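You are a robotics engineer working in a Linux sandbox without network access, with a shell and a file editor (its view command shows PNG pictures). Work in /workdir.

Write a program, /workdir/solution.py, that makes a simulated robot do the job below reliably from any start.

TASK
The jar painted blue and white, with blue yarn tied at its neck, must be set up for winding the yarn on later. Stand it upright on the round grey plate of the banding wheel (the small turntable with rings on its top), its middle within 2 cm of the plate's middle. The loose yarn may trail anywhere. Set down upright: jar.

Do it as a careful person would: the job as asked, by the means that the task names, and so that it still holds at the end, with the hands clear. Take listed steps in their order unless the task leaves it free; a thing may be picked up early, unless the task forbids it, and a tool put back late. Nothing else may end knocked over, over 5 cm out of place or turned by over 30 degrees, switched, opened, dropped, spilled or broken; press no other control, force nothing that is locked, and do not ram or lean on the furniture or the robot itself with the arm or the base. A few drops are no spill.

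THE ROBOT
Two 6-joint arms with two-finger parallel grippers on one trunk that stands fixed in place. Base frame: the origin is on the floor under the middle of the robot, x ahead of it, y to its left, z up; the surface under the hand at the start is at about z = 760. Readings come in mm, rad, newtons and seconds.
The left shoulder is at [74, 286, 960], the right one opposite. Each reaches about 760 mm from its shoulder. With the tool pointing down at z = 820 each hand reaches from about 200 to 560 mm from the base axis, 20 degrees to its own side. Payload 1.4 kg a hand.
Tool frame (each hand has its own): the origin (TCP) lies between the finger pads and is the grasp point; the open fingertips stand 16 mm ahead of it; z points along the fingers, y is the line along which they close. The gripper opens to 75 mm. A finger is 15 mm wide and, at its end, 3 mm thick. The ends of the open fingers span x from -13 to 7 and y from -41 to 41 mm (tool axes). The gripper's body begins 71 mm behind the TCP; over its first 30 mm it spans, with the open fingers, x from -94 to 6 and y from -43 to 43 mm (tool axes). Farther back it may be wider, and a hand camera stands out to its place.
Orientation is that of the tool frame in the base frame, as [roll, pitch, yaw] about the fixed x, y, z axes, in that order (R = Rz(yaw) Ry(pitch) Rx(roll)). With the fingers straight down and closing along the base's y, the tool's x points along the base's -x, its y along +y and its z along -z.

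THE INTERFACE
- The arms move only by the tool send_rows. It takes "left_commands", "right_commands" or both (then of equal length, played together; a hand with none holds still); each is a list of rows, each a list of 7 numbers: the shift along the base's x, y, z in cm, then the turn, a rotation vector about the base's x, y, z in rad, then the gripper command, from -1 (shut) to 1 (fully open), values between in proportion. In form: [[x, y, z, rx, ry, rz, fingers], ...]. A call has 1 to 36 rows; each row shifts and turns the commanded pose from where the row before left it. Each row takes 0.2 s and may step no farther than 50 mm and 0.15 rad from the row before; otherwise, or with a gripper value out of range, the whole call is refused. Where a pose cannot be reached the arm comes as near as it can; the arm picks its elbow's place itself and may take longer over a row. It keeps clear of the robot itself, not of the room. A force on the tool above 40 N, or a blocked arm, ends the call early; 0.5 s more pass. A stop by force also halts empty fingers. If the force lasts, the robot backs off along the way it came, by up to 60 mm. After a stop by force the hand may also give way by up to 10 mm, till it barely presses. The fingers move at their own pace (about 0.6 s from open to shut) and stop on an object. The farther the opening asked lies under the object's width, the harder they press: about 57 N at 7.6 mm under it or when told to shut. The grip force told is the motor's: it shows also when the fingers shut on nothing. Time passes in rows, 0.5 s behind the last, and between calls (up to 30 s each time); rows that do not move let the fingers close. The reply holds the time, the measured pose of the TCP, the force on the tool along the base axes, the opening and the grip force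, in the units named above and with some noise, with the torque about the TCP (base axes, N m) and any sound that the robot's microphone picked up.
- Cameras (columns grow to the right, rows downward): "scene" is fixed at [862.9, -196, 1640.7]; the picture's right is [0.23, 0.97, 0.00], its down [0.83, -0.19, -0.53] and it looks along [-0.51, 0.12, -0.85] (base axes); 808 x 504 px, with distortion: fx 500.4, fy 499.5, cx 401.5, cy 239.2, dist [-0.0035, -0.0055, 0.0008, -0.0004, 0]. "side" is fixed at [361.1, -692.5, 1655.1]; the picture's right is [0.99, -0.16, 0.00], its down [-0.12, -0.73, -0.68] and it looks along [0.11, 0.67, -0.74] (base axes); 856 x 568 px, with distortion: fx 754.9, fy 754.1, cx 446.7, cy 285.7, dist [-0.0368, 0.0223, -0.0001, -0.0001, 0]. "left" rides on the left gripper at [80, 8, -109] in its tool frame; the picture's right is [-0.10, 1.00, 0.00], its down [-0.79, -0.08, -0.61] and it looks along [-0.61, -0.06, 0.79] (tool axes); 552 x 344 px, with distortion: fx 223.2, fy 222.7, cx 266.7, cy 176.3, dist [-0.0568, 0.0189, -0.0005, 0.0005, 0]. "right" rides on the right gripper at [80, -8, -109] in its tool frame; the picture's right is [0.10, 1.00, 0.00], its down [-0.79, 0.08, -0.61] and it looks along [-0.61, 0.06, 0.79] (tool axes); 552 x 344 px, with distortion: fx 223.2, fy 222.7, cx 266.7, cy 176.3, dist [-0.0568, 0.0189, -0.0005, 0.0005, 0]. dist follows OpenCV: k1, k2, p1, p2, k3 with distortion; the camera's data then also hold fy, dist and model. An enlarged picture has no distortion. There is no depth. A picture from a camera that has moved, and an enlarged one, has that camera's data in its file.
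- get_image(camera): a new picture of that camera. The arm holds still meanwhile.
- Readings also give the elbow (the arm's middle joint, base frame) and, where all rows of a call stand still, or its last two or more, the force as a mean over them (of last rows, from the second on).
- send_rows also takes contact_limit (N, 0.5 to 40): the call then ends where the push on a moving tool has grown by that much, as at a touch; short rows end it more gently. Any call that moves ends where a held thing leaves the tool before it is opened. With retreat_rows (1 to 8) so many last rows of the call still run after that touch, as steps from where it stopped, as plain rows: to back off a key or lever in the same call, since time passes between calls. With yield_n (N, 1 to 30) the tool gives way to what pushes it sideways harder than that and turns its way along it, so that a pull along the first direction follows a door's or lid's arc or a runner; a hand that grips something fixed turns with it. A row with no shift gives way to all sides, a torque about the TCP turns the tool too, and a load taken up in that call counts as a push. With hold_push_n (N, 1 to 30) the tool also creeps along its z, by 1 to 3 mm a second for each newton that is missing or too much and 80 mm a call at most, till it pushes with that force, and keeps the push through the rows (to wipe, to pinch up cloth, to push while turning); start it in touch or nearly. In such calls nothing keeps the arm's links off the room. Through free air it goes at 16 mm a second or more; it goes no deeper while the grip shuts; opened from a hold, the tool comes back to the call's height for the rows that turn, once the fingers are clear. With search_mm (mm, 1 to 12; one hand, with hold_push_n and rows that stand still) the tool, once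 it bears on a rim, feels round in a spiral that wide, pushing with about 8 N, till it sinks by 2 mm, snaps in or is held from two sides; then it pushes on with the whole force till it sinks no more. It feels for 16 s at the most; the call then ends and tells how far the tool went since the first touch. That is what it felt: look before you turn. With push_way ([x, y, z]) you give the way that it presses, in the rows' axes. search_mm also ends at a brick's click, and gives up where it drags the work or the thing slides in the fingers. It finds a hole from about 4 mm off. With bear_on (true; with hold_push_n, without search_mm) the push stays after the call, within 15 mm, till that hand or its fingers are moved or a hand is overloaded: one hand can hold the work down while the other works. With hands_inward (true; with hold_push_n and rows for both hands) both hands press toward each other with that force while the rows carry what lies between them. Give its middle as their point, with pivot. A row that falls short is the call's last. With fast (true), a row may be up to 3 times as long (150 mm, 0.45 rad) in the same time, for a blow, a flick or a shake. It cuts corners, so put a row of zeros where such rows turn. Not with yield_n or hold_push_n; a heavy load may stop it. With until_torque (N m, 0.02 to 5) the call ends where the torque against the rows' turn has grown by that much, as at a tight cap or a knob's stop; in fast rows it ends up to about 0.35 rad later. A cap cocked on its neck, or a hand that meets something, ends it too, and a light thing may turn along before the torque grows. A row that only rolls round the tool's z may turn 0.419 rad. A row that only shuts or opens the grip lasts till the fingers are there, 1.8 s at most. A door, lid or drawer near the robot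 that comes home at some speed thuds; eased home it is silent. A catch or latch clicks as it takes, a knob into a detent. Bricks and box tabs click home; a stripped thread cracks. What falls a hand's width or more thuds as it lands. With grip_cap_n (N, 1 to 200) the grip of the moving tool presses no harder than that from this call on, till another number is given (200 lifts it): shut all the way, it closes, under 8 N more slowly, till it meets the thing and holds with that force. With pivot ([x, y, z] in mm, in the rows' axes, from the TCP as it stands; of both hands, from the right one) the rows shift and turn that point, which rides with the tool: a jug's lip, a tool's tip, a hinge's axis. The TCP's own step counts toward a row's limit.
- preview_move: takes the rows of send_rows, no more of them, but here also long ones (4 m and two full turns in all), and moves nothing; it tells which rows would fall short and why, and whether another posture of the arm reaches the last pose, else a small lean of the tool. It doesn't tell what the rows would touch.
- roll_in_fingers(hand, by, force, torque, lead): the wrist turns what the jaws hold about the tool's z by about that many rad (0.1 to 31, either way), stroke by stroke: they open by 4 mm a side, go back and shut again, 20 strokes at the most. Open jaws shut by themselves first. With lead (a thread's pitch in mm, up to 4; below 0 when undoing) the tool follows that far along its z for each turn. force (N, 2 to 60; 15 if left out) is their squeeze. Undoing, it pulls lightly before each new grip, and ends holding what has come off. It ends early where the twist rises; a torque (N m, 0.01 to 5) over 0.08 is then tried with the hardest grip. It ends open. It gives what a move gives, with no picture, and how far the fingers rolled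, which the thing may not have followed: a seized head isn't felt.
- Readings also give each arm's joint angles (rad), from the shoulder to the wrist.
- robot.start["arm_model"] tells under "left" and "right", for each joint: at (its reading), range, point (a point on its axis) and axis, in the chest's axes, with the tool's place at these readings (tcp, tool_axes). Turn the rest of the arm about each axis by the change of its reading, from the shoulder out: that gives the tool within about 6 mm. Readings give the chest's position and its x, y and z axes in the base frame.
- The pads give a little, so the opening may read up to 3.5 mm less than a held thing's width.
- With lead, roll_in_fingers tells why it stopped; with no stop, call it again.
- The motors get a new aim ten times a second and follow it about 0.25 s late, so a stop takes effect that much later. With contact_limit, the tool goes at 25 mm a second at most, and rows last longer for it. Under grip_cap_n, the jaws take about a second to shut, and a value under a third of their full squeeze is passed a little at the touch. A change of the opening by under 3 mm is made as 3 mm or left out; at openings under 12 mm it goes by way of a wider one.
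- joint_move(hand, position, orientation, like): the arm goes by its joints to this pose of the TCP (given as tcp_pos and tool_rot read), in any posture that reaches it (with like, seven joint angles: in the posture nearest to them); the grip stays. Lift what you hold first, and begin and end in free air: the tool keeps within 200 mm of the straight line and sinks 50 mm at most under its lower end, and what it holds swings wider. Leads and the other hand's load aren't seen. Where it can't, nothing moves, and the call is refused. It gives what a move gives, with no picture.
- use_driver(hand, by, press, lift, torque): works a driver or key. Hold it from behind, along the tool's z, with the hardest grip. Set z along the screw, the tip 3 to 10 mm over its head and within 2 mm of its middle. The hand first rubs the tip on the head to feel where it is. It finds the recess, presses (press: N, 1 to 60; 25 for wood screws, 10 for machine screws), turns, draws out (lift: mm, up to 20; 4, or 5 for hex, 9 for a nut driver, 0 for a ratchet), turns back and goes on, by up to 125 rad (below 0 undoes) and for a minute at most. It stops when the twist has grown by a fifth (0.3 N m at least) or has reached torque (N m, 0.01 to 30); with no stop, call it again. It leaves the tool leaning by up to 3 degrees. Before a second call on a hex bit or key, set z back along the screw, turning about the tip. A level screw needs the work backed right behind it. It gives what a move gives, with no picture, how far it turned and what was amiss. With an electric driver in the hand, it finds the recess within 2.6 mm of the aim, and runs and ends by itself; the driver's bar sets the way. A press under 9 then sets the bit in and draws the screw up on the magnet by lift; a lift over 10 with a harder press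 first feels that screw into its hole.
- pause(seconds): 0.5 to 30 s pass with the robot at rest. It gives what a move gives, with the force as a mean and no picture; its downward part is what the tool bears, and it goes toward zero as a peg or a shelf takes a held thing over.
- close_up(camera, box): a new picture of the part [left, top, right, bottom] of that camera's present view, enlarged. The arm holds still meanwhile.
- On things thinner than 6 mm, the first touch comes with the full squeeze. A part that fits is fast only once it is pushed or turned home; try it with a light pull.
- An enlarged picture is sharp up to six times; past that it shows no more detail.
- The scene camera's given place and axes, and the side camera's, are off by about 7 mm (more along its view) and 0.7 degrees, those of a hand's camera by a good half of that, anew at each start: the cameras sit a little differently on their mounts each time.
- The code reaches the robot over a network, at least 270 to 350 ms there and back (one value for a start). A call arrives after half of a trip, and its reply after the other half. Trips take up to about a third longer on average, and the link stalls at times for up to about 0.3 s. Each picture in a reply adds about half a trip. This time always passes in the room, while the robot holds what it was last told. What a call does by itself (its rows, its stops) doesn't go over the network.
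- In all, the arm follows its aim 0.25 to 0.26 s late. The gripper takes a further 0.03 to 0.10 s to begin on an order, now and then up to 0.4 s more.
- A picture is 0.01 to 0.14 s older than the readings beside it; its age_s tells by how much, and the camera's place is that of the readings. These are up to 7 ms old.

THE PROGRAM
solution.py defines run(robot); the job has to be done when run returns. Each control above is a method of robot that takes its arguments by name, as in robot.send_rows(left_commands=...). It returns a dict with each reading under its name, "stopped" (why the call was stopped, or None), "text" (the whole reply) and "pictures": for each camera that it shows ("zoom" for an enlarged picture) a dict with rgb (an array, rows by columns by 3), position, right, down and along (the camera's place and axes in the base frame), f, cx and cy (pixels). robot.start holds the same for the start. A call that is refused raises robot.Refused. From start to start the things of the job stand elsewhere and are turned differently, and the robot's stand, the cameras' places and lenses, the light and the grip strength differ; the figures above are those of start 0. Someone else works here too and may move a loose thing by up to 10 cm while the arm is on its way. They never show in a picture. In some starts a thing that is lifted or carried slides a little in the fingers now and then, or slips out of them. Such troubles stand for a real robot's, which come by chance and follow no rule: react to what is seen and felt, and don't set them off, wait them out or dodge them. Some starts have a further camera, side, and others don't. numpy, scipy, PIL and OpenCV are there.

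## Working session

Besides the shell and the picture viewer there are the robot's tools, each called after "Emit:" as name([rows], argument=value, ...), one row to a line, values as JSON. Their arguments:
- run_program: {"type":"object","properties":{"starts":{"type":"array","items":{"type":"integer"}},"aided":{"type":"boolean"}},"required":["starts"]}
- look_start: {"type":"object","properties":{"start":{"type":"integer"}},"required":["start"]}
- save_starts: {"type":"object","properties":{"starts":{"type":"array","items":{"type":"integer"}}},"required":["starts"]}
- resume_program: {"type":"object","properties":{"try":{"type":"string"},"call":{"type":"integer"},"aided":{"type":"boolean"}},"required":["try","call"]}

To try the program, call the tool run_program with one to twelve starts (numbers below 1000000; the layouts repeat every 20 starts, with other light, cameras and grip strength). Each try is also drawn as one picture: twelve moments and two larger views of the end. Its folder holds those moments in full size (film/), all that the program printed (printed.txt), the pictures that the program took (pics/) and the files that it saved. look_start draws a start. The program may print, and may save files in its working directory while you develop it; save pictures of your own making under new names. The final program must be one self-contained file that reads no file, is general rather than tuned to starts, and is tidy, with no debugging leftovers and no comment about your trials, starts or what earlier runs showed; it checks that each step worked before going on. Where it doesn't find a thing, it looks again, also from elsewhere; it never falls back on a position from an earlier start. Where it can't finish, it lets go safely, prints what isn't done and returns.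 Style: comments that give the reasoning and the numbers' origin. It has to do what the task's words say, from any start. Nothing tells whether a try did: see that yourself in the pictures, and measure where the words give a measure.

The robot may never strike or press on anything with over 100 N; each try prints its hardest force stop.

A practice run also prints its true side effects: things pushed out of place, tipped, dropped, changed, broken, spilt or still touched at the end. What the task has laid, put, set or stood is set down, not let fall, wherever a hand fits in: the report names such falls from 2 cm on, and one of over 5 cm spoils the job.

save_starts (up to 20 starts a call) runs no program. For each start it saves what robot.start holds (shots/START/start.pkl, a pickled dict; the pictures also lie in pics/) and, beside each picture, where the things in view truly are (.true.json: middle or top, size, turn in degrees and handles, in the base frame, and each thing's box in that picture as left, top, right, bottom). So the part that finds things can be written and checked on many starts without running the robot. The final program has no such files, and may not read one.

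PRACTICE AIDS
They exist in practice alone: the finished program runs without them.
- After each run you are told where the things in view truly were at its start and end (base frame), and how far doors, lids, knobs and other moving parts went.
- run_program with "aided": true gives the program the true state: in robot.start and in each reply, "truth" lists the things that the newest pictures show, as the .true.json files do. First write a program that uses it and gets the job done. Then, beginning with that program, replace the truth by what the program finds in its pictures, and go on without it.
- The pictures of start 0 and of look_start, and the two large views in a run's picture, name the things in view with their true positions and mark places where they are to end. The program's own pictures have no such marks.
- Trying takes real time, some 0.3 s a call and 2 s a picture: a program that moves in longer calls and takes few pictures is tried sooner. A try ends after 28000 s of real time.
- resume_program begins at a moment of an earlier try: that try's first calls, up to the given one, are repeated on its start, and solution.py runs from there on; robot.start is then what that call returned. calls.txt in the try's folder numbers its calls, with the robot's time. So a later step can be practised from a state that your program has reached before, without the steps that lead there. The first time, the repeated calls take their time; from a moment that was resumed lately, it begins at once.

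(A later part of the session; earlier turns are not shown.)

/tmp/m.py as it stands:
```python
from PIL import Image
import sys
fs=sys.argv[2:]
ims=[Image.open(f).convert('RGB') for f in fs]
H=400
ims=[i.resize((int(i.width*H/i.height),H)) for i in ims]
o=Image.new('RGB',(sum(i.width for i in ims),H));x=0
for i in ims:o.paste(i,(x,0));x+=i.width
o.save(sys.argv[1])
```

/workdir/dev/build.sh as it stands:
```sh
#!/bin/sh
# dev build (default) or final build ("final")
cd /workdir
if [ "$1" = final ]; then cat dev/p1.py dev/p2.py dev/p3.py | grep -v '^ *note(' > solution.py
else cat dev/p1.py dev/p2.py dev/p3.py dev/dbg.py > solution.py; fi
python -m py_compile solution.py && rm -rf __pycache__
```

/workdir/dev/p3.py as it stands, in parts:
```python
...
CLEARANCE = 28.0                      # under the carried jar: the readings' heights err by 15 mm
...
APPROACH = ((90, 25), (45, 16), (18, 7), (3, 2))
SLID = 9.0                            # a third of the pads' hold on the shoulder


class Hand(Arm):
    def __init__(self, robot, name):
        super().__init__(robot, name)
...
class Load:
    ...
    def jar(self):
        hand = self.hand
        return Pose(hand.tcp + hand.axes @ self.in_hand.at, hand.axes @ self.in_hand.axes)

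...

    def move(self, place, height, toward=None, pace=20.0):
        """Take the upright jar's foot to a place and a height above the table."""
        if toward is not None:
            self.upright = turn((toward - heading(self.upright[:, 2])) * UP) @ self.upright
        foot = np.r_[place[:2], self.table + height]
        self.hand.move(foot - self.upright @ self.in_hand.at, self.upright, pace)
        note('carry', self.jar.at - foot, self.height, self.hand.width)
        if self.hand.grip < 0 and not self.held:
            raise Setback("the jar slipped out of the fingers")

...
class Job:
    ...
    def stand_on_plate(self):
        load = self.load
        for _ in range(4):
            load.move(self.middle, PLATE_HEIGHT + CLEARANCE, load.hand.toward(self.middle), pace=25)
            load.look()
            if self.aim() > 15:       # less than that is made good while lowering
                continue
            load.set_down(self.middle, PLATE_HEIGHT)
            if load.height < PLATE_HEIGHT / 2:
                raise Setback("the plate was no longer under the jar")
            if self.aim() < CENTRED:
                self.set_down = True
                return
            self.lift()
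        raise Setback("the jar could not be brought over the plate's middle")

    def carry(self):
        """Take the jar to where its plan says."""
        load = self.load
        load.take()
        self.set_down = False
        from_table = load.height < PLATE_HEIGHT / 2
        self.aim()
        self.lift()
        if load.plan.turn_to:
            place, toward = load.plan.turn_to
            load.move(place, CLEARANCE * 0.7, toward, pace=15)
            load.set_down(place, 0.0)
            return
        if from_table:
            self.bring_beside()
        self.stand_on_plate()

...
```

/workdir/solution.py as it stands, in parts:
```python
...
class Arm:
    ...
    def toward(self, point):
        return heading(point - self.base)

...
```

```bash
cd /workdir; cp dev/p3.py dev/p3_030.py; python - <<'E'
p='dev/p3.py'; s=open(p).read()
def rep(a,b):
    global s
    assert s.count(a)==1,a
    s=s.replace(a,b)
rep('''SLID = 9.0                            # a third of the pads' hold on the shoulder
''','''SLID = 9.0                            # a third of the pads' hold on the shoulder
# If the jar slips, its neck stays between the fingers till the arm stops, about 0.5 s later.  At
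# this length of a row they drag it by under 25 mm meanwhile, and it takes some 65 mm to tip the jar.
CARRY_PACE = 9.0
''')
rep("def move(self, place, height, toward=None, pace=20.0):","def move(self, place, height, toward=None, pace=CARRY_PACE):")
rep("load.hand.toward(self.middle), pace=25)","load.hand.toward(self.middle))")
rep("load.move(place, CLEARANCE * 0.7, toward, pace=15)","load.move(place, CLEARANCE * 0.7, toward)")
s=s.replace("""# If the jar slips, its neck stays between the fingers till the arm stops, about 0.5 s later.  At
# this length of a row they drag it by under 25 mm meanwhile, and it takes some 65 mm to tip the jar.
""","""# If the jar slips, its neck stays between the fingers till the arm stops, about 0.5 s later.  With
# rows this short they drag it by under 25 mm meanwhile; it takes some 65 mm to tip the jar over.
""")
open(p,'w').write(s)
E
dev/build.sh final; diff dev/final_030.py solution.py; awk 'length>100' solution.py | wc -l; cp solution.py dev/final_039.py; md5sum solution.py; python -c "
for s in [415772,28933,736454,190815,563296,81157,907478,342599,655060,129401,774382,46543]: print(s, s%20, end='; ')"
```

```text
829a830,832
> # If the jar slips, its neck stays between the fingers till the arm stops, about 0.5 s later.  With
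> # rows this short they drag it by under 25 mm meanwhile; it takes some 65 mm to tip the jar over.
> CARRY_PACE = 9.0
947c950
<     def move(self, place, height, toward=None, pace=20.0):
---
>     def move(self, place, height, toward=None, pace=CARRY_PACE):
1099c1102
<             load.move(self.middle, PLATE_HEIGHT + CLEARANCE, load.hand.toward(self.middle), pace=25)
---
>             load.move(self.middle, PLATE_HEIGHT + CLEARANCE, load.hand.toward(self.middle))
1122c1125
<             load.move(place, CLEARANCE * 0.7, toward, pace=15)
---
>             load.move(place, CLEARANCE * 0.7, toward)
0
aea82c1ef82c9ffc2b8960b19564ddf7  solution.py
415772 12; 28933 13; 736454 14; 190815 15; 563296 16; 81157 17; 907478 18; 342599 19; 655060 0; 129401 1; 774382 2; 46543 3; 
```

Emit:
run_program(starts=[415772,28933,736454,190815,563296,81157,907478,342599,655060,129401,774382,46543])

```text
start 415772: the program ran to its end; ended at 140 s after 93 calls; force stops 0; side effects: none; picture: runs/039_start415772/film.png
truly, at the start (base frame, mm): leaf-patterned jar middle [541.0, -49.0, 827.0], turned -146.0 degrees; banding wheel top [445.0, 49.0, 820.0], turned -135.0 degrees; banding wheel head middle [445.0, 49.0, 814.0], turned to -0.0 degrees (shut 0.0, open 360.0); banding wheel middle [445.0, 49.0, 781.0], turned -135.0 degrees; length of yarn middle [523.0, -129.0, 772.0]; pearl flower middle [291.0, -424.0, 762.0], turned -135.0 degrees; pearl flower middle [278.0, -436.0, 762.0], turned -118.0 degrees; pearl flower middle [305.0, -438.0, 762.0], turned -50.0 degrees; pearl flower middle [265.0, -449.0, 762.0], turned -101.0 degrees; pearl flower middle [292.0, -450.0, 762.0], turned -33.0 degrees; pearl flower middle [319.0, -452.0, 762.0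], turned 35.0 degrees; pearl flower middle [252.0, -462.0, 762.0], turned -84.0 degrees; pearl flower middle [279.0, -463.0, 762.0], turned -16.0 degrees; backing card middle [279.0, -463.0, 760.0], turned -135.0 degrees; pearl flower middle [306.0, -465.0, 762.0], turned 52.0 degrees
truly, at the end (base frame, mm): leaf-patterned jar middle [446.0, 53.0, 888.0], turned -136.0 degrees; banding wheel top [445.0, 49.0, 820.0], turned -133.0 degrees; glue gun switch middle [255.0, -650.0, 854.0], slid to 0.0 (shut 0.0, open 13.0); pearl flower middle [252.0, -462.0, 762.0], turned -84.0 degrees; pearl flower middle [240.0, -474.0, 762.0], turned -67.0 degrees; pearl flower middle [267.0, -476.0, 762.0], turned 1.0 degrees; pearl flower middle [265.0, -449.0, 762.0], turned -101.0 degrees; pearl flower middle [254.0, -489.0, 762.0], turned 18.0 degrees; pearl flower middle [279.0, -463.0, 762.0], turned -16.0 degrees; pearl flower middle [281.0, -490.0, 762.0], turned 86.0 degrees; pearl flower middle [278.0, -436.0, 762.0], turned -118.0 degrees; pearl flower middle [268.0, -503.0, 762.0], turned 103.0 degrees; backing card middle [279.0, -463.0, 760.0], turned -135.0 degrees; pearl flower middle [293.0, -477.0, 762.0], turned 69.0 degrees; pearl flower middle [292.0, -450.0, 762.0], turned -33.0 degrees; pearl flower middle [306.0, -465.0, 762.0], turned 52.0 degrees
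truly, parts that move: banding wheel head turns from 0 (shut) to 360 (open) degrees: -0 at the start, -0 to 2.5 on the way, 2.4 at the end; glue gun switch slides from 0 (shut) to 13 (open) mm: 0 at the start, 0 to 0 on the way, 0 at the end
Done: the jar stands 4 mm from the plate's middle.

start 28933: the program ran to its end; ended at 145 s after 93 calls; force stops 0; side effects: none; picture: runs/039_start28933/film.png
truly, at the start (base frame, mm): leaf-patterned jar middle [537.0, -55.0, 827.0], turned 58.0 degrees; banding wheel top [445.0, 50.0, 820.0], turned -135.0 degrees; banding wheel head middle [445.0, 50.0, 814.0], turned to -0.0 degrees (shut 0.0, open 360.0); banding wheel middle [445.0, 50.0, 781.0], turned -135.0 degrees; length of yarn middle [569.0, -213.0, 767.0]; pearl flower middle [291.0, -424.0, 762.0], turned -135.0 degrees; pearl flower middle [278.0, -436.0, 762.0], turned -118.0 degrees; pearl flower middle [305.0, -438.0, 762.0], turned -50.0 degrees; pearl flower middle [265.0, -449.0, 762.0], turned -101.0 degrees
truly, at the end (base frame, mm): leaf-patterned jar middle [449.0, 53.0, 888.0], turned 40.0 degrees; banding wheel top [445.0, 50.0, 820.0], turned -134.0 degrees; glue gun switch middle [255.0, -650.0, 854.0], slid to 0.0 (shut 0.0, open 13.0); pearl flower middle [240.0, -474.0, 762.0], turned -67.0 degrees; pearl flower middle [254.0, -489.0, 762.0], turned 18.0 degrees; pearl flower middle [253.0, -462.0, 762.0], turned -84.0 degrees; pearl flower middle [267.0, -476.0, 762.0], turned 1.0 degrees; pearl flower middle [268.0, -503.0, 762.0], turned 103.0 degrees; pearl flower middle [265.0, -449.0, 762.0], turned -101.0 degrees; pearl flower middle [281.0, -490.0, 762.0], turned 86.0 degrees; pearl flower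 middle [279.0, -463.0, 762.0], turned -16.0 degrees; pearl flower middle [294.0, -477.0, 762.0], turned 69.0 degrees; backing card middle [279.0, -463.0, 760.0], turned -135.0 degrees; pearl flower middle [278.0, -436.0, 762.0], turned -118.0 degrees; pearl flower middle [292.0, -450.0, 762.0], turned -33.0 degrees; pearl flower middle [306.0, -465.0, 762.0], turned 52.0 degrees
truly, parts that move: banding wheel head turns from 0 (shut) to 360 (open) degrees: -0 at the start, -0 to 5.3 on the way, 1 at the end; glue gun switch slides from 0 (shut) to 13 (open) mm: 0 at the start, 0 to 0 on the way, 0 at the end
Done: the jar stands 4 mm from the plate's middle.

start 736454: the program ran to its end; ended at 144 s after 94 calls; force stops 0; side effects: none; picture: runs/039_start736454/film.png
truly, at the start (base frame, mm): leaf-patterned jar middle [552.0, -58.0, 827.0], turned 162.0 degrees; banding wheel top [410.0, 14.0, 820.0], turned -135.0 degrees; banding wheel head middle [410.0, 14.0, 814.0], turned to -0.0 degrees (shut 0.0, open 360.0); banding wheel middle [410.0, 14.0, 781.0], turned -135.0 degrees; pearl flower middle [255.0, -459.0, 762.0], turned -135.0 degrees; pearl flower middle [243.0, -472.0, 762.0], turned -118.0 degrees; pearl flower middle [269.0, -473.0, 762.0], turned -50.0 degrees
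truly, at the end (base frame, mm): leaf-patterned jar middle [411.0, 13.0, 888.0], turned 140.0 degrees; pearl flower middle [243.0, -472.0, 762.0], turned -118.0 degrees; pearl flower middle [255.0, -459.0, 762.0], turned -135.0 degrees; pearl flower middle [257.0, -486.0, 762.0], turned -33.0 degrees; pearl flower middle [269.0, -473.0, 762.0], turned -50.0 degrees; pearl flower middle [230.0, -484.0, 762.0], turned -101.0 degrees; pearl flower middle [244.0, -498.0, 762.0], turned -16.0 degrees; pearl flower middle [271.0, -500.0, 762.0], turned 52.0 degrees; pearl flower middle [284.0, -487.0, 762.0], turned 35.0 degrees; pearl flower middle [217.0, -497.0, 762.0], turned -84.0 degrees; backing card middle [244.0, -498.0, 760.0], turned -135.0 degrees; pearl flower middle [258.0, -513.0, 762.0], turned 69.0 degrees; pearl flower middle [231.0, -511.0, 762.0], turned 1.0 degrees; pearl flower middle [245.0, -525.0, 762.0], turned 86.0 degrees; pearl flower middle [204.0, -510.0, 762.0], turned -67.0 degrees; pearl flower middle [219.0, -524.0, 762.0], turned 18.0 degrees
truly, parts that move: banding wheel head turns from 0 (shut) to 360 (open) degrees: -0 at the start, -0 to 5.2 on the way, 3.5 at the end
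Done: the jar stands 2 mm from the plate's middle.

start 190815: the program ran to its end; ended at 129 s after 90 calls; force stops 0; side effects: none; picture: runs/039_start190815/film.png
truly, at the start (base frame, mm): leaf-patterned jar middle [544.0, -34.0, 827.0], turned 152.0 degrees; banding wheel top [410.0, 14.0, 820.0], turned -135.0 degrees; banding wheel head middle [410.0, 14.0, 814.0], turned to -0.0 degrees (shut 0.0, open 360.0); banding wheel middle [410.0, 14.0, 781.0], turned -135.0 degrees; pearl flower middle [255.0, -459.0, 762.0], turned -135.0 degrees; pearl flower middle [269.0, -473.0, 762.0], turned -50.0 degrees; pearl flower middle [243.0, -472.0, 762.0], turned -118.0 degrees; pearl flower middle [284.0, -487.0, 762.0], turned 35.0 degrees; pearl flower middle [257.0, -486.0, 762.0], turned -33.0 degrees; pearl flower middle [230.0, -484.0, 762.0], turned -101.0 degrees; pearl flower middle [271.0, -500.0, 762.0], turned 52.0 degrees; pearl flower middle [244.0, -498.0, 762.0], turned -16.0 degrees; backing card middle [244.0, -498.0, 760.0], turned -135.0 degrees; pearl flower middle [217.0, -497.0, 762.0], turned -84.0 degrees
truly, at the end (base frame, mm): leaf-patterned jar middle [414.0, 12.0, 888.0], turned 139.0 degrees; pearl flower middle [243.0, -472.0, 762.0], turned -118.0 degrees; pearl flower middle [255.0, -459.0, 762.0], turned -135.0 degrees; pearl flower middle [257.0, -486.0, 762.0], turned -33.0 degrees; pearl flower middle [269.0, -473.0, 762.0], turned -50.0 degrees; pearl flower middle [230.0, -484.0, 762.0], turned -101.0 degrees; pearl flower middle [244.0, -498.0, 762.0], turned -16.0 degrees; pearl flower middle [271.0, -500.0, 762.0], turned 52.0 degrees; pearl flower middle [284.0, -487.0, 762.0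], turned 35.0 degrees; pearl flower middle [217.0, -497.0, 762.0], turned -84.0 degrees; backing card middle [244.0, -498.0, 760.0], turned -135.0 degrees; pearl flower middle [258.0, -513.0, 762.0], turned 69.0 degrees; pearl flower middle [231.0, -511.0, 762.0], turned 1.0 degrees; pearl flower middle [245.0, -525.0, 762.0], turned 86.0 degrees; pearl flower middle [204.0, -510.0, 762.0], turned -67.0 degrees; pearl flower middle [219.0, -524.0, 762.0], turned 18.0 degrees
truly, parts that move: banding wheel head turns from 0 (shut) to 360 (open) degrees: -0 at the start, -1.7 to 1.9 on the way, 1.3 at the end
Done: the jar stands 4 mm from the plate's middle.

start 563296: the program ran to its end; ended at 139 s after 92 calls; force stops 0; side effects: none; picture: runs/039_start563296/film.png
truly, at the start (base frame, mm): leaf-patterned jar middle [583.0, -38.0, 829.0], turned -84.0 degrees; banding wheel top [445.0, 50.0, 820.0], turned -135.0 degrees; glue gun switch middle [255.0, -650.0, 854.0], slid to 0.0 (shut 0.0, open 13.0); pearl flower middle [253.0, -462.0, 762.0], turned -84.0 degrees; pearl flower middle [265.0, -449.0, 762.0], turned -101.0 degrees; pearl flower middle [267.0, -476.0, 762.0], turned 1.0 degrees; pearl flower middle [279.0, -463.0, 762.0], turned -16.0 degrees; pearl flower middle [240.0, -474.0, 762.0], turned -67.0 degrees; pearl flower middle [278.0, -436.0, 762.0], turned -118.0 degrees; pearl flower middle [254.0, -489.0, 762.0], turned 18.0 degrees; pearl flower middle [292.0, -450.0, 762.0], turned -33.0 degrees; pearl flower middle [281.0, -490.0, 762.0], turned 86.0 degrees; pearl flower middle [294.0, -477.0, 762.0], turned 69.0 degrees; backing card middle [279.0, -463.0, 760.0], turned -135.0 degrees; pearl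 flower middle [268.0, -503.0, 762.0], turned 103.0 degrees; pearl flower middle [306.0, -465.0, 762.0], turned 52.0 degrees
truly, at the end (base frame, mm): leaf-patterned jar middle [450.0, 46.0, 888.0], turned -38.0 degrees; banding wheel top [445.0, 50.0, 820.0], turned -138.0 degrees; glue gun switch middle [255.0, -650.0, 854.0], slid to 0.0 (shut 0.0, open 13.0); pearl flower middle [253.0, -462.0, 762.0], turned -84.0 degrees; pearl flower middle [265.0, -449.0, 762.0], turned -101.0 degrees; pearl flower middle [267.0, -476.0, 762.0], turned 1.0 degrees; pearl flower middle [279.0, -463.0, 762.0], turned -16.0 degrees; pearl flower middle [240.0, -474.0, 762.0], turned -67.0 degrees; pearl flower middle [278.0, -436.0, 762.0], turned -118.0 degrees; pearl flower middle [254.0, -489.0, 762.0], turned 18.0 degrees; pearl flower middle [292.0, -450.0, 762.0], turned -33.0 degrees; pearl flower middle [281.0, -490.0, 762.0], turned 86.0 degrees; pearl flower middle [294.0, -477.0, 762.0], turned 69.0 degrees; backing card middle [279.0, -463.0, 760.0], turned -135.0 degrees; pearl flower middle [268.0, -503.0, 762.0], turned 103.0 degrees; pearl flower middle [306.0, -465.0, 762.0], turned 52.0 degrees
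truly, parts that move: glue gun switch slides from 0 (shut) to 13 (open) mm: 0 at the start, 0 to 0 on the way, 0 at the end; banding wheel head turns from 0 (shut) to 360 (open) degrees: -0 at the start, -4.1 to -0 on the way, -2.7 at the end
Done: the jar stands 5 mm from the plate's middle.

start 81157: the program ran to its end; ended at 1550 s after 820 calls; force stops 0; side effects: jar was dropped, not set down; leaf-patterned jar was let fall 13 cm into its place; picture: runs/039_start81157/film.png
truly, at the start (base frame, mm): leaf-patterned jar middle [622.0, -119.0, 827.0], turned 149.0 degrees; banding wheel top [410.0, 14.0, 820.0], turned -135.0 degrees; banding wheel head middle [410.0, 14.0, 814.0], turned to -0.0 degrees (shut 0.0, open 360.0); banding wheel middle [410.0, 14.0, 781.0], turned -135.0 degrees; pearl flower middle [255.0, -459.0, 762.0], turned -135.0 degrees; pearl flower middle [269.0, -473.0, 762.0], turned -50.0 degrees; pearl flower middle [284.0, -487.0, 762.0], turned 35.0 degrees; pearl flower middle [257.0, -486.0, 762.0], turned -33.0 degrees; pearl flower middle [230.0, -484.0, 762.0], turned -101.0 degrees; pearl flower middle [271.0, -500.0, 762.0], turned 52.0 degrees; pearl flower middle [244.0, -498.0, 762.0], turned -16.0 degrees; backing card middle [244.0, -498.0, 760.0], turned -135.0 degrees; pearl flower middle [258.0, -513.0, 762.0], turned 69.0 degrees; pearl flower middle [231.0, -511.0, 762.0], turned 1.0 degrees; spare foam leaf middle [352.0, -519.0, 761.0], turned 15.0 degrees; pearl flower middle [245.0, -525.0, 762.0], turned 86.0 degrees
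truly, at the end (base frame, mm): leaf-patterned jar middle [342.0, -284.0, 827.0], turned 169.0 degrees; banding wheel top [410.0, 14.0, 820.0], turned -135.0 degrees; pearl flower middle [243.0, -472.0, 762.0], turned -118.0 degrees; pearl flower middle [255.0, -459.0, 762.0], turned -135.0 degrees; pearl flower middle [257.0, -486.0, 762.0], turned -33.0 degrees; pearl flower middle [230.0, -484.0, 762.0], turned -101.0 degrees; pearl flower middle [269.0, -473.0, 762.0], turned -50.0 degrees; pearl flower middle [244.0, -498.0, 762.0], turned -16.0 degrees; pearl flower middle [271.0, -500.0, 762.0], turned 52.0 degrees; pearl flower middle [217.0, -497.0, 762.0], turned -84.0 degrees; pearl flower middle [284.0, -487.0, 762.0], turned 35.0 degrees; backing card middle [244.0, -498.0, 760.0], turned -135.0 degrees; pearl flower middle [258.0, -513.0, 762.0], turned 69.0 degrees; pearl flower middle [231.0, -511.0, 762.0], turned 1.0 degrees; pearl flower middle [245.0, -525.0, 762.0], turned 86.0 degrees; pearl flower middle [204.0, -510.0, 762.0], turned -67.0 degrees
truly, parts that move: banding wheel head turns from 0 (shut) to 360 (open) degrees: -0 at the start, -0 to -0 on the way, -0 at the end; white tea light button slides from 0 (shut) to 2 (open) mm: -0 at the start, -0 to -0 on the way, -0 at the end; yellow tea light button slides from 0 (shut) to 2 (open) mm: -0 at the start, -0 to -0 on the way, -0 at the end; pink tea light button slides from 0 (shut) to 2 (open) mm: -0 at the start, -0 to -0 on the way, -0 at the end; glue gun switch slides from 0 (shut) to 13 (open) mm: 0 at the start, 0 to 0 on the way, 0 at the end
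Setback: the right arm stopped: stopped in row 16 (right hand): the held thing left the tool; the commanded pose is now the measured one.
Setback: the fingers did not get to their place on the jar.
Setback: the fingers did not get to their place on the jar.
Setback: the fingers did not get to their place on the jar.
Setback: the fingers did not get to their place on the jar.
Setback: the fingers did not get to their place on the jar.
Setback: the fingers did not get to their place on the jar.
Setback: the fingers did not get to their place on the jar.
Setback: the fingers did not get to their place on the jar.
Setback: the fingers did not get to their place on the jar.
Setback: the fingers did not get to their place on the jar.
Setback: the fingers did not get to their place on the jar.
Setback: the fingers did not get to their place on the jar.
Setback: the fingers did not get to their place on the jar.
Setback: the fingers did not get to their place on the jar.
Setback: the fingers did not get to their place on the jar.
Setback: the fingers did not get to their place on the jar.
Setback: the fingers did not get to their place on the jar.
Setback: the fingers did not get to their place on the jar.
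Setback: the fingers did not get to their place on the jar.
Not done: the jar is not set up on the plate's middle, since 20 attempts did not get it there.

start 907478: the program ran to its end; ended at 145 s after 93 calls; force stops 0; side effects: none; picture: runs/039_start907478/film.png
truly, at the start (base frame, mm): leaf-patterned jar middle [672.0, -75.0, 827.0], turned 179.0 degrees; banding wheel top [445.0, 50.0, 820.0], turned -135.0 degrees; glue gun switch middle [255.0, -650.0, 854.0], slid to 0.0 (shut 0.0, open 13.0); pearl flower middle [253.0, -462.0, 762.0], turned -84.0 degrees; pearl flower middle [265.0, -449.0, 762.0], turned -101.0 degrees; pearl flower middle [267.0, -476.0, 762.0], turned 1.0 degrees; pearl flower middle [279.0, -463.0, 762.0], turned -16.0 degrees; pearl flower middle [240.0, -474.0, 762.0], turned -67.0 degrees; pearl flower middle [254.0, -489.0, 762.0], turned 18.0 degrees; pearl flower middle [278.0, -436.0, 762.0], turned -118.0 degrees; pearl flower middle [281.0, -490.0, 762.0], turned 86.0 degrees; backing card middle [279.0, -463.0, 760.0], turned -135.0 degrees; pearl flower middle [294.0, -477.0, 762.0], turned 69.0 degrees; pearl flower middle [268.0, -503.0, 762.0], turned 103.0 degrees; pearl flower middle [305.0, -438.0, 762.0], turned -50.0 degrees; wooden heart middle [176.0, -480.0, 762.0], turned -135.0 degrees
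truly, at the end (base frame, mm): leaf-patterned jar middle [446.0, 54.0, 888.0], turned -139.0 degrees; banding wheel top [445.0, 50.0, 820.0], turned -136.0 degrees; glue gun switch middle [255.0, -650.0, 854.0], slid to 0.0 (shut 0.0, open 13.0); pearl flower middle [253.0, -462.0, 762.0], turned -84.0 degrees; pearl flower middle [240.0, -474.0, 762.0], turned -67.0 degrees; pearl flower middle [267.0, -476.0, 762.0], turned 1.0 degrees; pearl flower middle [265.0, -449.0, 762.0], turned -101.0 degrees; pearl flower middle [254.0, -489.0, 762.0], turned 18.0 degrees; pearl flower middle [279.0, -463.0, 762.0], turned -16.0 degrees; pearl flower middle [278.0, -436.0, 762.0], turned -118.0 degrees; pearl flower middle [268.0, -503.0, 762.0], turned 103.0 degrees; backing card middle [279.0, -463.0, 760.0], turned -135.0 degrees; pearl flower middle [292.0, -450.0, 762.0], turned -33.0 degrees; pearl flower middle [291.0, -424.0, 762.0], turned -135.0 degrees; wooden heart middle [176.0, -480.0, 762.0], turned -135.0 degrees; glue gun middle [253.0, -645.0, 808.0], turned 120.0 degrees
truly, parts that move: glue gun switch slides from 0 (shut) to 13 (open) mm: 0 at the start, 0 to 0 on the way, 0 at the end; banding wheel head turns from 0 (shut) to 360 (open) degrees: -0 at the start, -3.9 to -0 on the way, -0.5 at the end; pink tea light button slides from 0 (shut) to 2 (open) mm: -0 at the start, -0 to -0 on the way, -0 at the end; glue gun trigger turns from 0 (shut) to 22 (open) degrees: -0 at the start, -0 to -0 on the way, -0 at the end; leaf punch lever turns from 0 (shut) to 14 (open) degrees: -0 at the start, -0 to -0 on the way, -0 at the end
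Done: the jar stands 3 mm from the plate's middle.

start 342599: the program ran to its end; ended at 135 s after 93 calls; force stops 0; side effects: none; picture: runs/039_start342599/film.png
truly, at the start (base frame, mm): leaf-patterned jar middle [649.0, -35.0, 827.0], turned 178.0 degrees; banding wheel top [445.0, 50.0, 820.0], turned -135.0 degrees; banding wheel head middle [445.0, 50.0, 814.0], turned to -0.0 degrees (shut 0.0, open 360.0); banding wheel middle [445.0, 50.0, 781.0], turned -135.0 degrees; pearl flower middle [291.0, -424.0, 762.0], turned -135.0 degrees; pearl flower middle [278.0, -436.0, 762.0], turned -118.0 degrees; pearl flower middle [305.0, -438.0, 762.0], turned -50.0 degrees; pearl flower middle [292.0, -450.0, 762.0], turned -33.0 degrees; pearl flower middle [265.0, -449.0, 762.0], turned -101.0 degrees; pearl flower middle [319.0, -452.0, 762.0], turned 35.0 degrees; pearl flower middle [279.0, -463.0, 762.0], turned -16.0 degrees; pearl flower middle [253.0, -462.0, 762.0], turned -84.0 degrees; pearl flower middle [306.0, -465.0, 762.0], turned 52.0 degrees; backing card middle [279.0, -463.0, 760.0], turned -135.0 degrees; pearl flower middle [267.0, -476.0, 762.0], turned 1.0 degrees; pearl flower middle [294.0, -477.0, 762.0], turned 69.0 degrees
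truly, at the end (base frame, mm): leaf-patterned jar middle [444.0, 50.0, 888.0], turned -141.0 degrees; banding wheel top [445.0, 50.0, 820.0], turned -135.0 degrees; glue gun switch middle [255.0, -650.0, 854.0], slid to 0.0 (shut 0.0, open 13.0); pearl flower middle [253.0, -462.0, 762.0], turned -84.0 degrees; pearl flower middle [240.0, -474.0, 762.0], turned -67.0 degrees; pearl flower middle [265.0, -449.0, 762.0], turned -101.0 degrees; pearl flower middle [267.0, -476.0, 762.0], turned 1.0 degrees; pearl flower middle [254.0, -489.0, 762.0], turned 18.0 degrees; pearl flower middle [279.0, -463.0, 762.0], turned -16.0 degrees; pearl flower middle [278.0, -436.0, 762.0], turned -118.0 degrees; pearl flower middle [281.0, -490.0, 762.0], turned 86.0 degrees; backing card middle [279.0, -463.0, 760.0], turned -135.0 degrees; pearl flower middle [292.0, -450.0, 762.0], turned -33.0 degrees; pearl flower middle [268.0, -503.0, 762.0], turned 103.0 degrees; pearl flower middle [294.0, -477.0, 762.0], turned 69.0 degrees; pearl flower middle [306.0, -465.0, 762.0], turned 52.0 degrees
truly, parts that move: banding wheel head turns from 0 (shut) to 360 (open) degrees: -0 at the start, -1.4 to 0.4 on the way, 0.4 at the end; white tea light button slides from 0 (shut) to 2 (open) mm: -0 at the start, -0 to -0 on the way, -0 at the end; glue gun switch slides from 0 (shut) to 13 (open) mm: 0 at the start, 0 to 0 on the way, 0 at the end
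Done: the jar stands 1 mm from the plate's middle.

start 655060: the program ran to its end; ended at 240 s after 146 calls; force stops 0; side effects: none; picture: runs/039_start655060/film.png
truly, at the start (base frame, mm): leaf-patterned jar middle [714.0, -220.0, 827.0], turned -69.0 degrees; banding wheel top [410.0, 14.0, 820.0], turned -135.0 degrees; pearl flower middle [255.0, -459.0, 762.0], turned -135.0 degrees; pearl flower middle [269.0, -473.0, 762.0], turned -50.0 degrees; banding wheel head middle [410.0, 14.0, 814.0], turned to -0.0 degrees (shut 0.0, open 360.0); pearl flower middle [243.0, -472.0, 762.0], turned -118.0 degrees; pearl flower middle [284.0, -487.0, 762.0], turned 35.0 degrees; pearl flower middle [257.0, -486.0, 762.0], turned -33.0 degrees; pearl flower middle [230.0, -484.0, 762.0], turned -101.0 degrees; pearl flower middle [271.0, -500.0, 762.0], turned 52.0 degrees; pearl flower middle [244.0, -498.0, 762.0], turned -16.0 degrees; backing card middle [244.0, -498.0, 760.0], turned -135.0 degrees; pearl flower middle [217.0, -497.0, 762.0], turned -84.0 degrees; pearl flower middle [258.0, -513.0, 762.0], turned 69.0 degrees; length of yarn middle [568.0, -150.0, 767.0]; banding wheel middle [410.0, 14.0, 781.0], turned -135.0 degrees
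truly, at the end (base frame, mm): leaf-patterned jar middle [411.0, 19.0, 888.0], turned 43.0 degrees; banding wheel top [410.0, 14.0, 820.0], turned -137.0 degrees; pearl flower middle [243.0, -472.0, 762.0], turned -118.0 degrees; pearl flower middle [255.0, -459.0, 762.0], turned -135.0 degrees; pearl flower middle [257.0, -486.0, 762.0], turned -33.0 degrees; pearl flower middle [230.0, -484.0, 762.0], turned -101.0 degrees; pearl flower middle [269.0, -473.0, 762.0], turned -50.0 degrees; pearl flower middle [244.0, -498.0, 762.0], turned -16.0 degrees; pearl flower middle [217.0, -497.0, 762.0], turned -84.0 degrees; pearl flower middle [271.0, -500.0, 762.0], turned 52.0 degrees; pearl flower middle [284.0, -487.0, 762.0], turned 35.0 degrees; backing card middle [244.0, -498.0, 760.0], turned -135.0 degrees; pearl flower middle [231.0, -511.0, 762.0], turned 1.0 degrees; pearl flower middle [258.0, -513.0, 762.0], turned 69.0 degrees; pearl flower middle [245.0, -525.0, 762.0], turned 86.0 degrees; pearl flower middle [204.0, -510.0, 762.0], turned -67.0 degrees
truly, parts that move: banding wheel head turns from 0 (shut) to 360 (open) degrees: -0 at the start, -4.3 to -0 on the way, -1.9 at the end; white tea light button slides from 0 (shut) to 2 (open) mm: -0 at the start, -0 to -0 on the way, -0 at the end; yellow tea light button slides from 0 (shut) to 2 (open) mm: -0 at the start, -0 to -0 on the way, -0 at the end; pink tea light button slides from 0 (shut) to 2 (open) mm: -0 at the start, -0 to -0 on the way, -0 at the end
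Done: the jar stands 4 mm from the plate's middle.

start 129401: the program ran to its end; ended at 317 s after 176 calls; force stops 0; side effects: none; picture: runs/039_start129401/film.png
truly, at the start (base frame, mm): leaf-patterned jar middle [763.0, -89.0, 827.0], turned 55.0 degrees; banding wheel top [516.0, 191.0, 820.0], turned -135.0 degrees; wooden heart middle [247.0, -339.0, 762.0], turned -135.0 degrees; banding wheel head middle [516.0, 191.0, 814.0], turned to -0.0 degrees (shut 0.0, open 360.0); backing card middle [350.0, -322.0, 760.0], turned -135.0 degrees; wooden star middle [214.0, -379.0, 762.0], turned -110.0 degrees; banding wheel middle [516.0, 191.0, 781.0], turned -135.0 degrees; wooden heart middle [176.0, -410.0, 762.0], turned -85.0 degrees; spare foam leaf middle [458.0, -342.0, 761.0], turned 15.0 degrees; glitter foam strip middle [431.0, -382.0, 761.0], turned -138.0 degrees; glitter foam strip middle [390.0, -418.0, 761.0], turned -132.0 degrees; spare foam leaf middle [483.0, -363.0, 761.0], turned -40.0 degrees; glue gun switch middle [326.0, -508.0, 854.0], slid to 0.0 (shut 0.0, open 13.0); wooden star middle [145.0, -450.0, 762.0], turned -60.0 degrees
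truly, at the end (base frame, mm): leaf-patterned jar middle [515.0, 193.0, 888.0], turned 45.0 degrees; banding wheel top [516.0, 191.0, 820.0], turned -135.0 degrees; glue gun switch middle [326.0, -508.0, 854.0], slid to 0.0 (shut 0.0, open 13.0); hot-melt rod in the glue gun middle [355.0, -558.0, 856.0], slid to 0.0 (shut 0.0, open 46.0); glue gun middle [323.0, -504.0, 808.0], turned 120.0 degrees; glue gun trigger middle [328.0, -511.0, 793.0], turned to -0.0 degrees (shut 0.0, open 22.0); wooden heart middle [176.0, -410.0, 762.0], turned -85.0 degrees; wooden star middle [214.0, -379.0, 762.0], turned -110.0 degrees; wooden star middle [145.0, -450.0, 762.0], turned -60.0 degrees; wooden heart middle [247.0, -339.0, 762.0], turned -135.0 degrees; pearl flower middle [310.0, -333.0, 762.0], turned -67.0 degrees; glitter foam strip middle [390.0, -418.0, 761.0], turned -132.0 degrees; hair dryer middle [170.0, -647.0, 793.0], turned 43.0 degrees; backing card middle [350.0, -322.0, 760.0], turned -135.0 degrees; hair dryer switch middle [151.0, -683.0, 811.0], slid to 0.0 (shut 0.0, open 14.0); glitter foam strip middle [431.0, -382.0, 761.0], turned -138.0 degrees
truly, parts that move: banding wheel head turns from 0 (shut) to 360 (open) degrees: -0 at the start, -1.7 to -0 on the way, -0.1 at the end; glue gun switch slides from 0 (shut) to 13 (open) mm: 0 at the start, 0 to 0 on the way, 0 at the end; leaf punch lever turns from 0 (shut) to 14 (open) degrees: -0 at the start, -0 to -0 on the way, -0 at the end; hot-melt rod in the glue gun slides from 0 (shut) to 46 (open) mm: 0 at the start, 0 to 0 on the way, 0 at the end; glue gun trigger turns from 0 (shut) to 22 (open) degrees: -0 at the start, -0 to -0 on the way, -0 at the end; hair dryer switch slides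 from 0 (shut) to 14 (open) mm: 0 at the start, 0 to 0 on the way, 0 at the end; white tea light button slides from 0 (shut) to 2 (open) mm: -0 at the start, -0 to -0 on the way, -0 at the end; yellow tea light button slides from 0 (shut) to 2 (open) mm: -0 at the start, -0 to -0 on the way, -0 at the end
Setback: the fingers did not get to their place on the jar.
Done: the jar stands 3 mm from the plate's middle.

start 774382: the program ran to its end; ended at 154 s after 91 calls; force stops 0; side effects: none; picture: runs/039_start774382/film.png
truly, at the start (base frame, mm): leaf-patterned jar middle [764.0, 189.0, 827.0], turned 8.0 degrees; banding wheel top [587.0, -120.0, 820.0], turned -45.0 degrees; banding wheel head middle [587.0, -120.0, 814.0], turned to -0.0 degrees (shut 0.0, open 360.0); banding wheel middle [587.0, -120.0, 781.0], turned -45.0 degrees; square glass jar middle [332.0, 467.0, 822.0], turned -45.0 degrees
truly, at the end (base frame, mm): leaf-patterned jar middle [586.0, -123.0, 887.0], turned -39.0 degrees; banding wheel top [587.0, -120.0, 820.0], turned -45.0 degrees; square glass jar middle [332.0, 467.0, 822.0], turned -45.0 degrees; paint brush middle [287.0, 564.0, 765.0], turned 43.0 degrees; paint brush middle [262.0, 597.0, 765.0], turned 45.0 degrees; paint brush middle [237.0, 631.0, 765.0], turned 47.0 degrees; rinsing glass middle [449.0, 584.0, 815.0], turned -45.0 degrees; wooden plaque middle [385.0, 725.0, 766.0], turned -41.0 degrees; square glass jar middle [594.0, 559.0, 822.0], turned -45.0 degrees; old label middle [620.0, 533.0, 809.0], turned 45.0 degrees; brush pot middle [447.0, 801.0, 807.0], turned -45.0 degrees
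truly, parts that move: banding wheel head turns from 0 (shut) to 360 (open) degrees: -0 at the start, -0 to 1.2 on the way, 0.2 at the end; white tea light button slides from 0 (shut) to 2 (open) mm: -0 at the start, -0 to -0 on the way, -0 at the end; pink tea light button slides from 0 (shut) to 2 (open) mm: -0 at the start, -0 to -0 on the way, -0 at the end; yellow tea light button slides from 0 (shut) to 2 (open) mm: -0 at the start, -0 to -0 on the way, -0 at the end
Done: the jar stands 3 mm from the plate's middle.

start 46543: the program ran to its end; ended at 234 s after 146 calls; force stops 0; side effects: none; picture: runs/039_start46543/film.png
truly, at the start (base frame, mm): leaf-patterned jar middle [693.0, 160.0, 827.0], turned -78.0 degrees; banding wheel top [516.0, -120.0, 820.0], turned -45.0 degrees; square glass jar middle [262.0, 467.0, 822.0], turned -45.0 degrees; rinsing glass middle [378.0, 583.0, 815.0], turned -45.0 degrees; paint brush middle [216.0, 564.0, 765.0], turned 43.0 degrees; paint brush middle [192.0, 597.0, 765.0], turned 45.0 degrees; paint brush middle [166.0, 631.0, 765.0], turned 47.0 degrees; banding wheel head middle [516.0, -120.0, 814.0], turned to -0.0 degrees (shut 0.0, open 360.0); square glass jar middle [523.0, 559.0, 822.0], turned -45.0 degrees; banding wheel middle [516.0, -120.0, 781.0], turned -45.0 degrees; old label middle [549.0, 533.0, 809.0], turned 45.0 degrees; wooden plaque middle [315.0, 725.0, 766.0], turned -41.0 degrees; blue paint pot lid middle [608.0, 460.0, 818.0], turned -35.0 degrees; brush pot middle [376.0, 800.0, 807.0], turned -45.0 degrees; blue paint pot middle [608.0, 460.0, 790.0], turned -35.0 degrees; length of yarn middle [560.0, 252.0, 767.0]
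truly, at the end (base frame, mm): leaf-patterned jar middle [516.0, -123.0, 888.0], turned -40.0 degrees; banding wheel top [516.0, -120.0, 820.0], turned -42.0 degrees; square glass jar middle [262.0, 467.0, 822.0], turned -45.0 degrees; rinsing glass middle [378.0, 583.0, 815.0], turned -45.0 degrees; paint brush middle [216.0, 564.0, 765.0], turned 43.0 degrees; paint brush middle [192.0, 597.0, 765.0], turned 45.0 degrees; paint brush middle [166.0, 631.0, 765.0], turned 47.0 degrees; square glass jar middle [523.0, 559.0, 822.0], turned -45.0 degrees; wooden plaque middle [315.0, 725.0, 766.0], turned -41.0 degrees; old label middle [549.0, 533.0, 809.0], turned 45.0 degrees; blue paint pot lid middle [608.0, 460.0, 818.0], turned -35.0 degrees; brush pot middle [376.0, 800.0, 807.0], turned -45.0 degrees; blue paint pot middle [608.0, 460.0, 790.0], turned -35.0 degrees
truly, parts that move: banding wheel head turns from 0 (shut) to 360 (open) degrees: -0 at the start, -0 to 5.1 on the way, 3.3 at the end; white tea light button slides from 0 (shut) to 2 (open) mm: -0 at the start, -0 to -0 on the way, -0 at the end; pink tea light button slides from 0 (shut) to 2 (open) mm: -0 at the start, -0 to -0 on the way, -0 at the end; yellow tea light button slides from 0 (shut) to 2 (open) mm: -0 at the start, -0 to -0 on the way, -0 at the end
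Done: the jar stands 2 mm from the plate's middle.
```

View /workdir/runs/039_start81157/film.png

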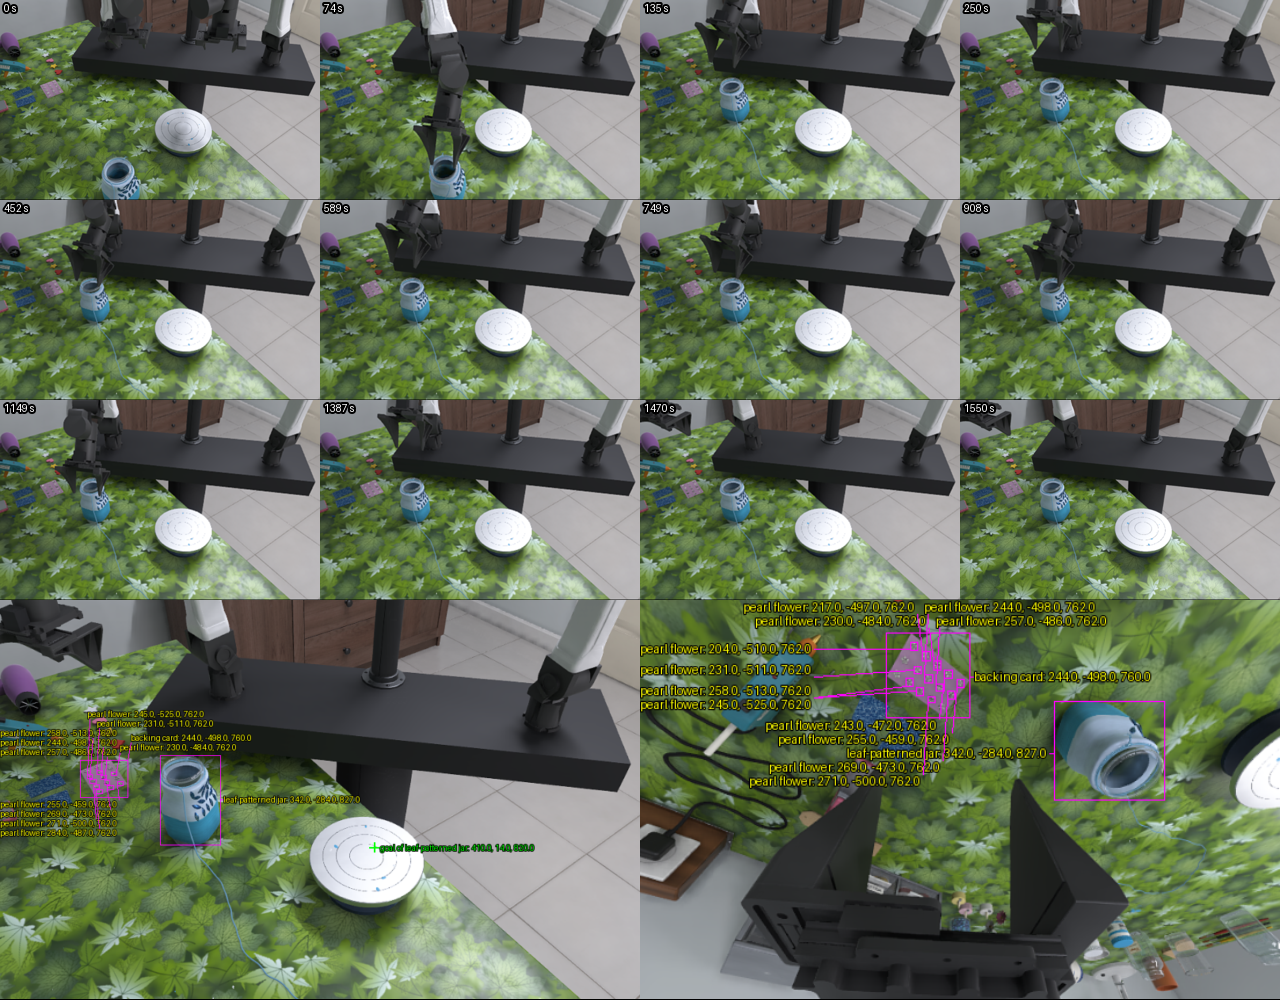

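```bash
cd /workdir; python - <<'E'
L=[l.split() for l in open('runs/039_start81157/calls.txt')]
print(' '.join('%s%s'%({'send_rows':'m','get_image':'G','close_up':'z'}[l[3]], ('[%s@%s]'%(l[0],l[1]) if int(l[0])%10==0 else '')) for l in L))
E
ls runs/039_start81157/pics | grep png | tr '\n' ' ' | cut -c1-2500
```

```text
G z z G z z m m G z[10@19.7] m z m z m z m z m m[20@38.1] m m m m m z G z z G[30@49.4] z z m m m m m z m z[40@61.7] m m m m m m m m m m[50@90.4] z m m m G z z G z z[60@108.6] m G z m z m z m z m[70@126.2] z m m m m m m m m m[80@148.0] m m m m m m m m m m[90@167.7] z m m m G z z G z z[100@183.3] m G z m z m z m z m[110@201.5] z m m m m m m m m m[120@223.8] m m m m m m m m m m[130@243.7] z m m m G z z G z z[140@259.6] m G z m z m z m z m[150@277.6] z m m m m m m m m m[160@299.5] m m m m m m m m m m[170@319.2] z m m m G z z G z z[180@335.2] m G z m z m z m z m[190@353.2] z m m m m m m m m m[200@375.0] m m m m m m m m m m[210@394.7] z m m m G z z G z z[220@410.6] m G z m z m z m z m[230@428.9] z m m m m m m m m m[240@450.6] m m m m m m m m m m[250@470.3] z m m m G z z G z z[260@486.3] m G z m z m z m z m[270@504.9] z m m m m m m m m m[280@526.7] m m m m m m m m m m[290@546.4] z m m m G z z G z z[300@562.4] m G z m z m z m z m[310@580.8] z m m m m m m m m m[320@602.6] m m m m m m m m m m[330@622.3] z m m m G z z G z z[340@638.2] m G z m z m z m z m[350@656.6] z m m m m m m m m m[360@678.4] m m m m m m m m m m[370@698.1] z m m m G z z G z z[380@714.1] m G z m z m z m z m[390@732.3] z m m m m m m m m m[400@754.1] m m m m m m m m m m[410@774.0] z m m m G z z G z z[420@789.8] m G z m z m z m z m[430@808.4] z m m m m m m m m m[440@830.3] m m m m m m m m m m[450@850.2] z m m m G z z G z z[460@866.2] m G z m z m z m z m[470@884.5] z m m m m m m m m m[480@906.3] m m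 m m m m m m m m[490@926.2] z m m m G z z G z z[500@941.8] m G z m z m z m z m[510@959.9] z m m m m m m m m m[520@981.7] m m m m m m m m m m[530@1001.6] z m m m G z z G z z[540@1017.6] m G z m z m z m z m[550@1036.0] z m m m m m m m m m[560@1057.9] m m m m m m m m m m[570@1078.0] z m m m G z z G z z[580@1094.1] m G z m z m z m z m[590@1112.3] z m m m m m m m m m[600@1134.1] m m m m m m m m m m[610@1154.0] z m m m G z z G z z[620@1170.1] m G z m z m z m z m[630@1188.3] z m m m m m m m m m[640@1210.1] m m m m m m m m m m[650@1229.9] z m m m G z z G z z[660@1245.9] m G z m z m z m z m[670@1263.9] z m m m m m m m m m[680@1285.7] m m m m m m m m m m[690@1305.5] z m m m G z z G z z[700@1321.5] m G z m z m z m z m[710@1339.8] z m m m m m m m m m[720@1361.6] m m m m m m m m m m[730@1381.5] z m m m G z z G z z[740@1397.5] m G z m z m z m z m[750@1416.0] z m m m m m m m m m[760@1437.8] m m m m m m m m m m[770@1457.6] z m m m G z z G z z[780@1473.7] m G z m z m z m z m[790@1492.1] z m m m m m m m m m[800@1513.9] m m m m m m m m m m[810@1533.8] z m m m G z z G z z[820@1549.7]
000_left.png 000_right.png 000_scene.png 000_side.png 001_scene.png 002_zoom.png 003_zoom.png 004_side.png 005_zoom.png 006_zoom.png 011_right.png 012_zoom.png 015_zoom.png 017_zoom.png 020_zoom.png 022_zoom.png 032_zoom.png 033_scene.png 034_zoom.png 035_zoom.png 036_side.png 037_zoom.png 038_zoom.png 046_zoom.png 048_zoom.png 063_zoom.png 069_scene.png 070_zoom.png 071_zoom.png 072_side.png 073_zoom.png 074_zoom.png 077_right.png 078_zoom.png 080_zoom.png 082_zoom.png 085_zoom.png 087_zoom.png 111_zoom.png 117_scene.png 118_zoom.png 119_zoom.png 120_side.png 121_zoom.png 122_zoom.png 125_right.png 126_zoom.png 128_zoom.png 130_zoom.png 132_zoom.png 135_zoom.png 158_zoom.png 163_scene.png 164_zoom.png 165_zoom.png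 166_side.png 167_zoom.png 168_zoom.png 170_right.png 171_zoom.png 174_zoom.png 176_zoom.png 178_zoom.png 180_zoom.png 203_zoom.png 207_scene.png 208_zoom.png 209_zoom.png 210_side.png 211_zoom.png 212_zoom.png 214_right.png 215_zoom.png 217_zoom.png 219_zoom.png 222_zoom.png 224_zoom.png 246_zoom.png 250_scene.png 251_zoom.png 252_zoom.png 253_side.png 254_zoom.png 255_zoom.png 257_right.png 258_zoom.png 260_zoom.png 262_zoom.png 264_zoom.png 267_zoom.png 288_zoom.png 293_scene.png 294_zoom.png 295_zoom.png 296_side.png 297_zoom.png 298_zoom.png 300_right.png 301_zoom.png 303_zoom.png 305_zoom.png 307_zoom.png 309_zoom.png 331_zoom.png 335_scene.png 336_zoom.png 337_zoom.png 338_side.png 339_zoom.png 340_zoom.png 342_right.png 343_zoom.png 345_zoom.png 347_zoom.png 349_zoom.png 351_zoom.png 373_zoom.png 377_scene.png 378_zoom.png 379_zoom.png 380_side.png 381_zoom.png 382_zoom.png 384_right.png 385_zoom.png 387_zoom.png 389_zoom.png 391_zoom.png 393_zoom.png 414_zoom.png 419_scene.png 420_zoom.png 421_zoom.png 422_side.png 423_zoom.png 424_zoom.png 426_right.png 427_zoom.png 429_zoom.png 431_zoom.png 433_zoom.png 435_zoom.png 456_zoom.png 460_scene.png 461_zoom.png 462_zoom.png 463_side.png 464_zoom.png 465_zoom.png 467_right.png 468_zoom.png 470_zoom.png 472_zoom.png 474_zoom.png 476_zoom.png 497_zoom.png 501_scene.png 502_zoom.png 503_zoom.png 504_side.png 505_zoom.png 506_zoom.png 508_right.png 509_zoom.png 511_zoom.png 513_zoom.png 515_zoom.png 517_zoom.png 538_zoom.png 542_scene.png 543_zoom.png 544_zoom.png 545_side.png 546_zoom.png 547_zoom.png 549_right.png 550_zoom.png 552_zoom.png 554_zoom.png 556_zoom.png 558_zoom.png 579_zoom.png 583_scene.png 584_zoom.png 585_zoom.png 586_side.png 587_zoom.png 588_zoom.png 590_right.png 591_zoom.png
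```

```bash
cd /workdir; sed -n 33,56p runs/039_start81157/calls.txt | tr '\n' ';'; ls runs/039_start81157/film; cd runs/039_start81157/pics; python /tmp/m.py /tmp/a.png 032_zoom.png 048_zoom.png 063_zoom.png; cd /workdir; cat > solution.py <<'E'
def run(robot):
    r = robot.start
    print(r.get('time'), r.get('stopped'), r.get('right_tcp_pos'), r.get('right_tool_rot'), r.get('right_width'), r.get('right_gripper_force'))
    for t in r.get('truth', []):
        if t['name'] == 'leaf-patterned jar': print('   ', t)
    robot.get_image(camera='right'); robot.get_image(camera='side')
E
```

```text
33 52.8 s send_rows;34 54.5 s send_rows;35 56.1 s send_rows;36 57.8 s send_rows;37 59.4 s send_rows;38 59.7 s close_up;39 61.4 s send_rows;40 61.7 s close_up;41 66.0 s send_rows;42 67.3 s send_rows;43 73.5 s send_rows;44 80.5 s send_rows;45 82.2 s send_rows;46 83.8 s send_rows;47 85.5 s send_rows;48 87.1 s send_rows;49 88.8 s send_rows;50 90.4 s send_rows;51 90.8 s close_up;52 93.0 s send_rows;53 97.1 s send_rows;54 104.5 s send_rows;55 104.8 s get_image;56 105.4 s close_up;00_0s.png
01_74s.png
02_135s.png
03_250s.png
04_452s.png
05_589s.png
06_749s.png
07_908s.png
08_1149s.png
09_1387s.png
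10_1470s.png
11_1550s.png
```

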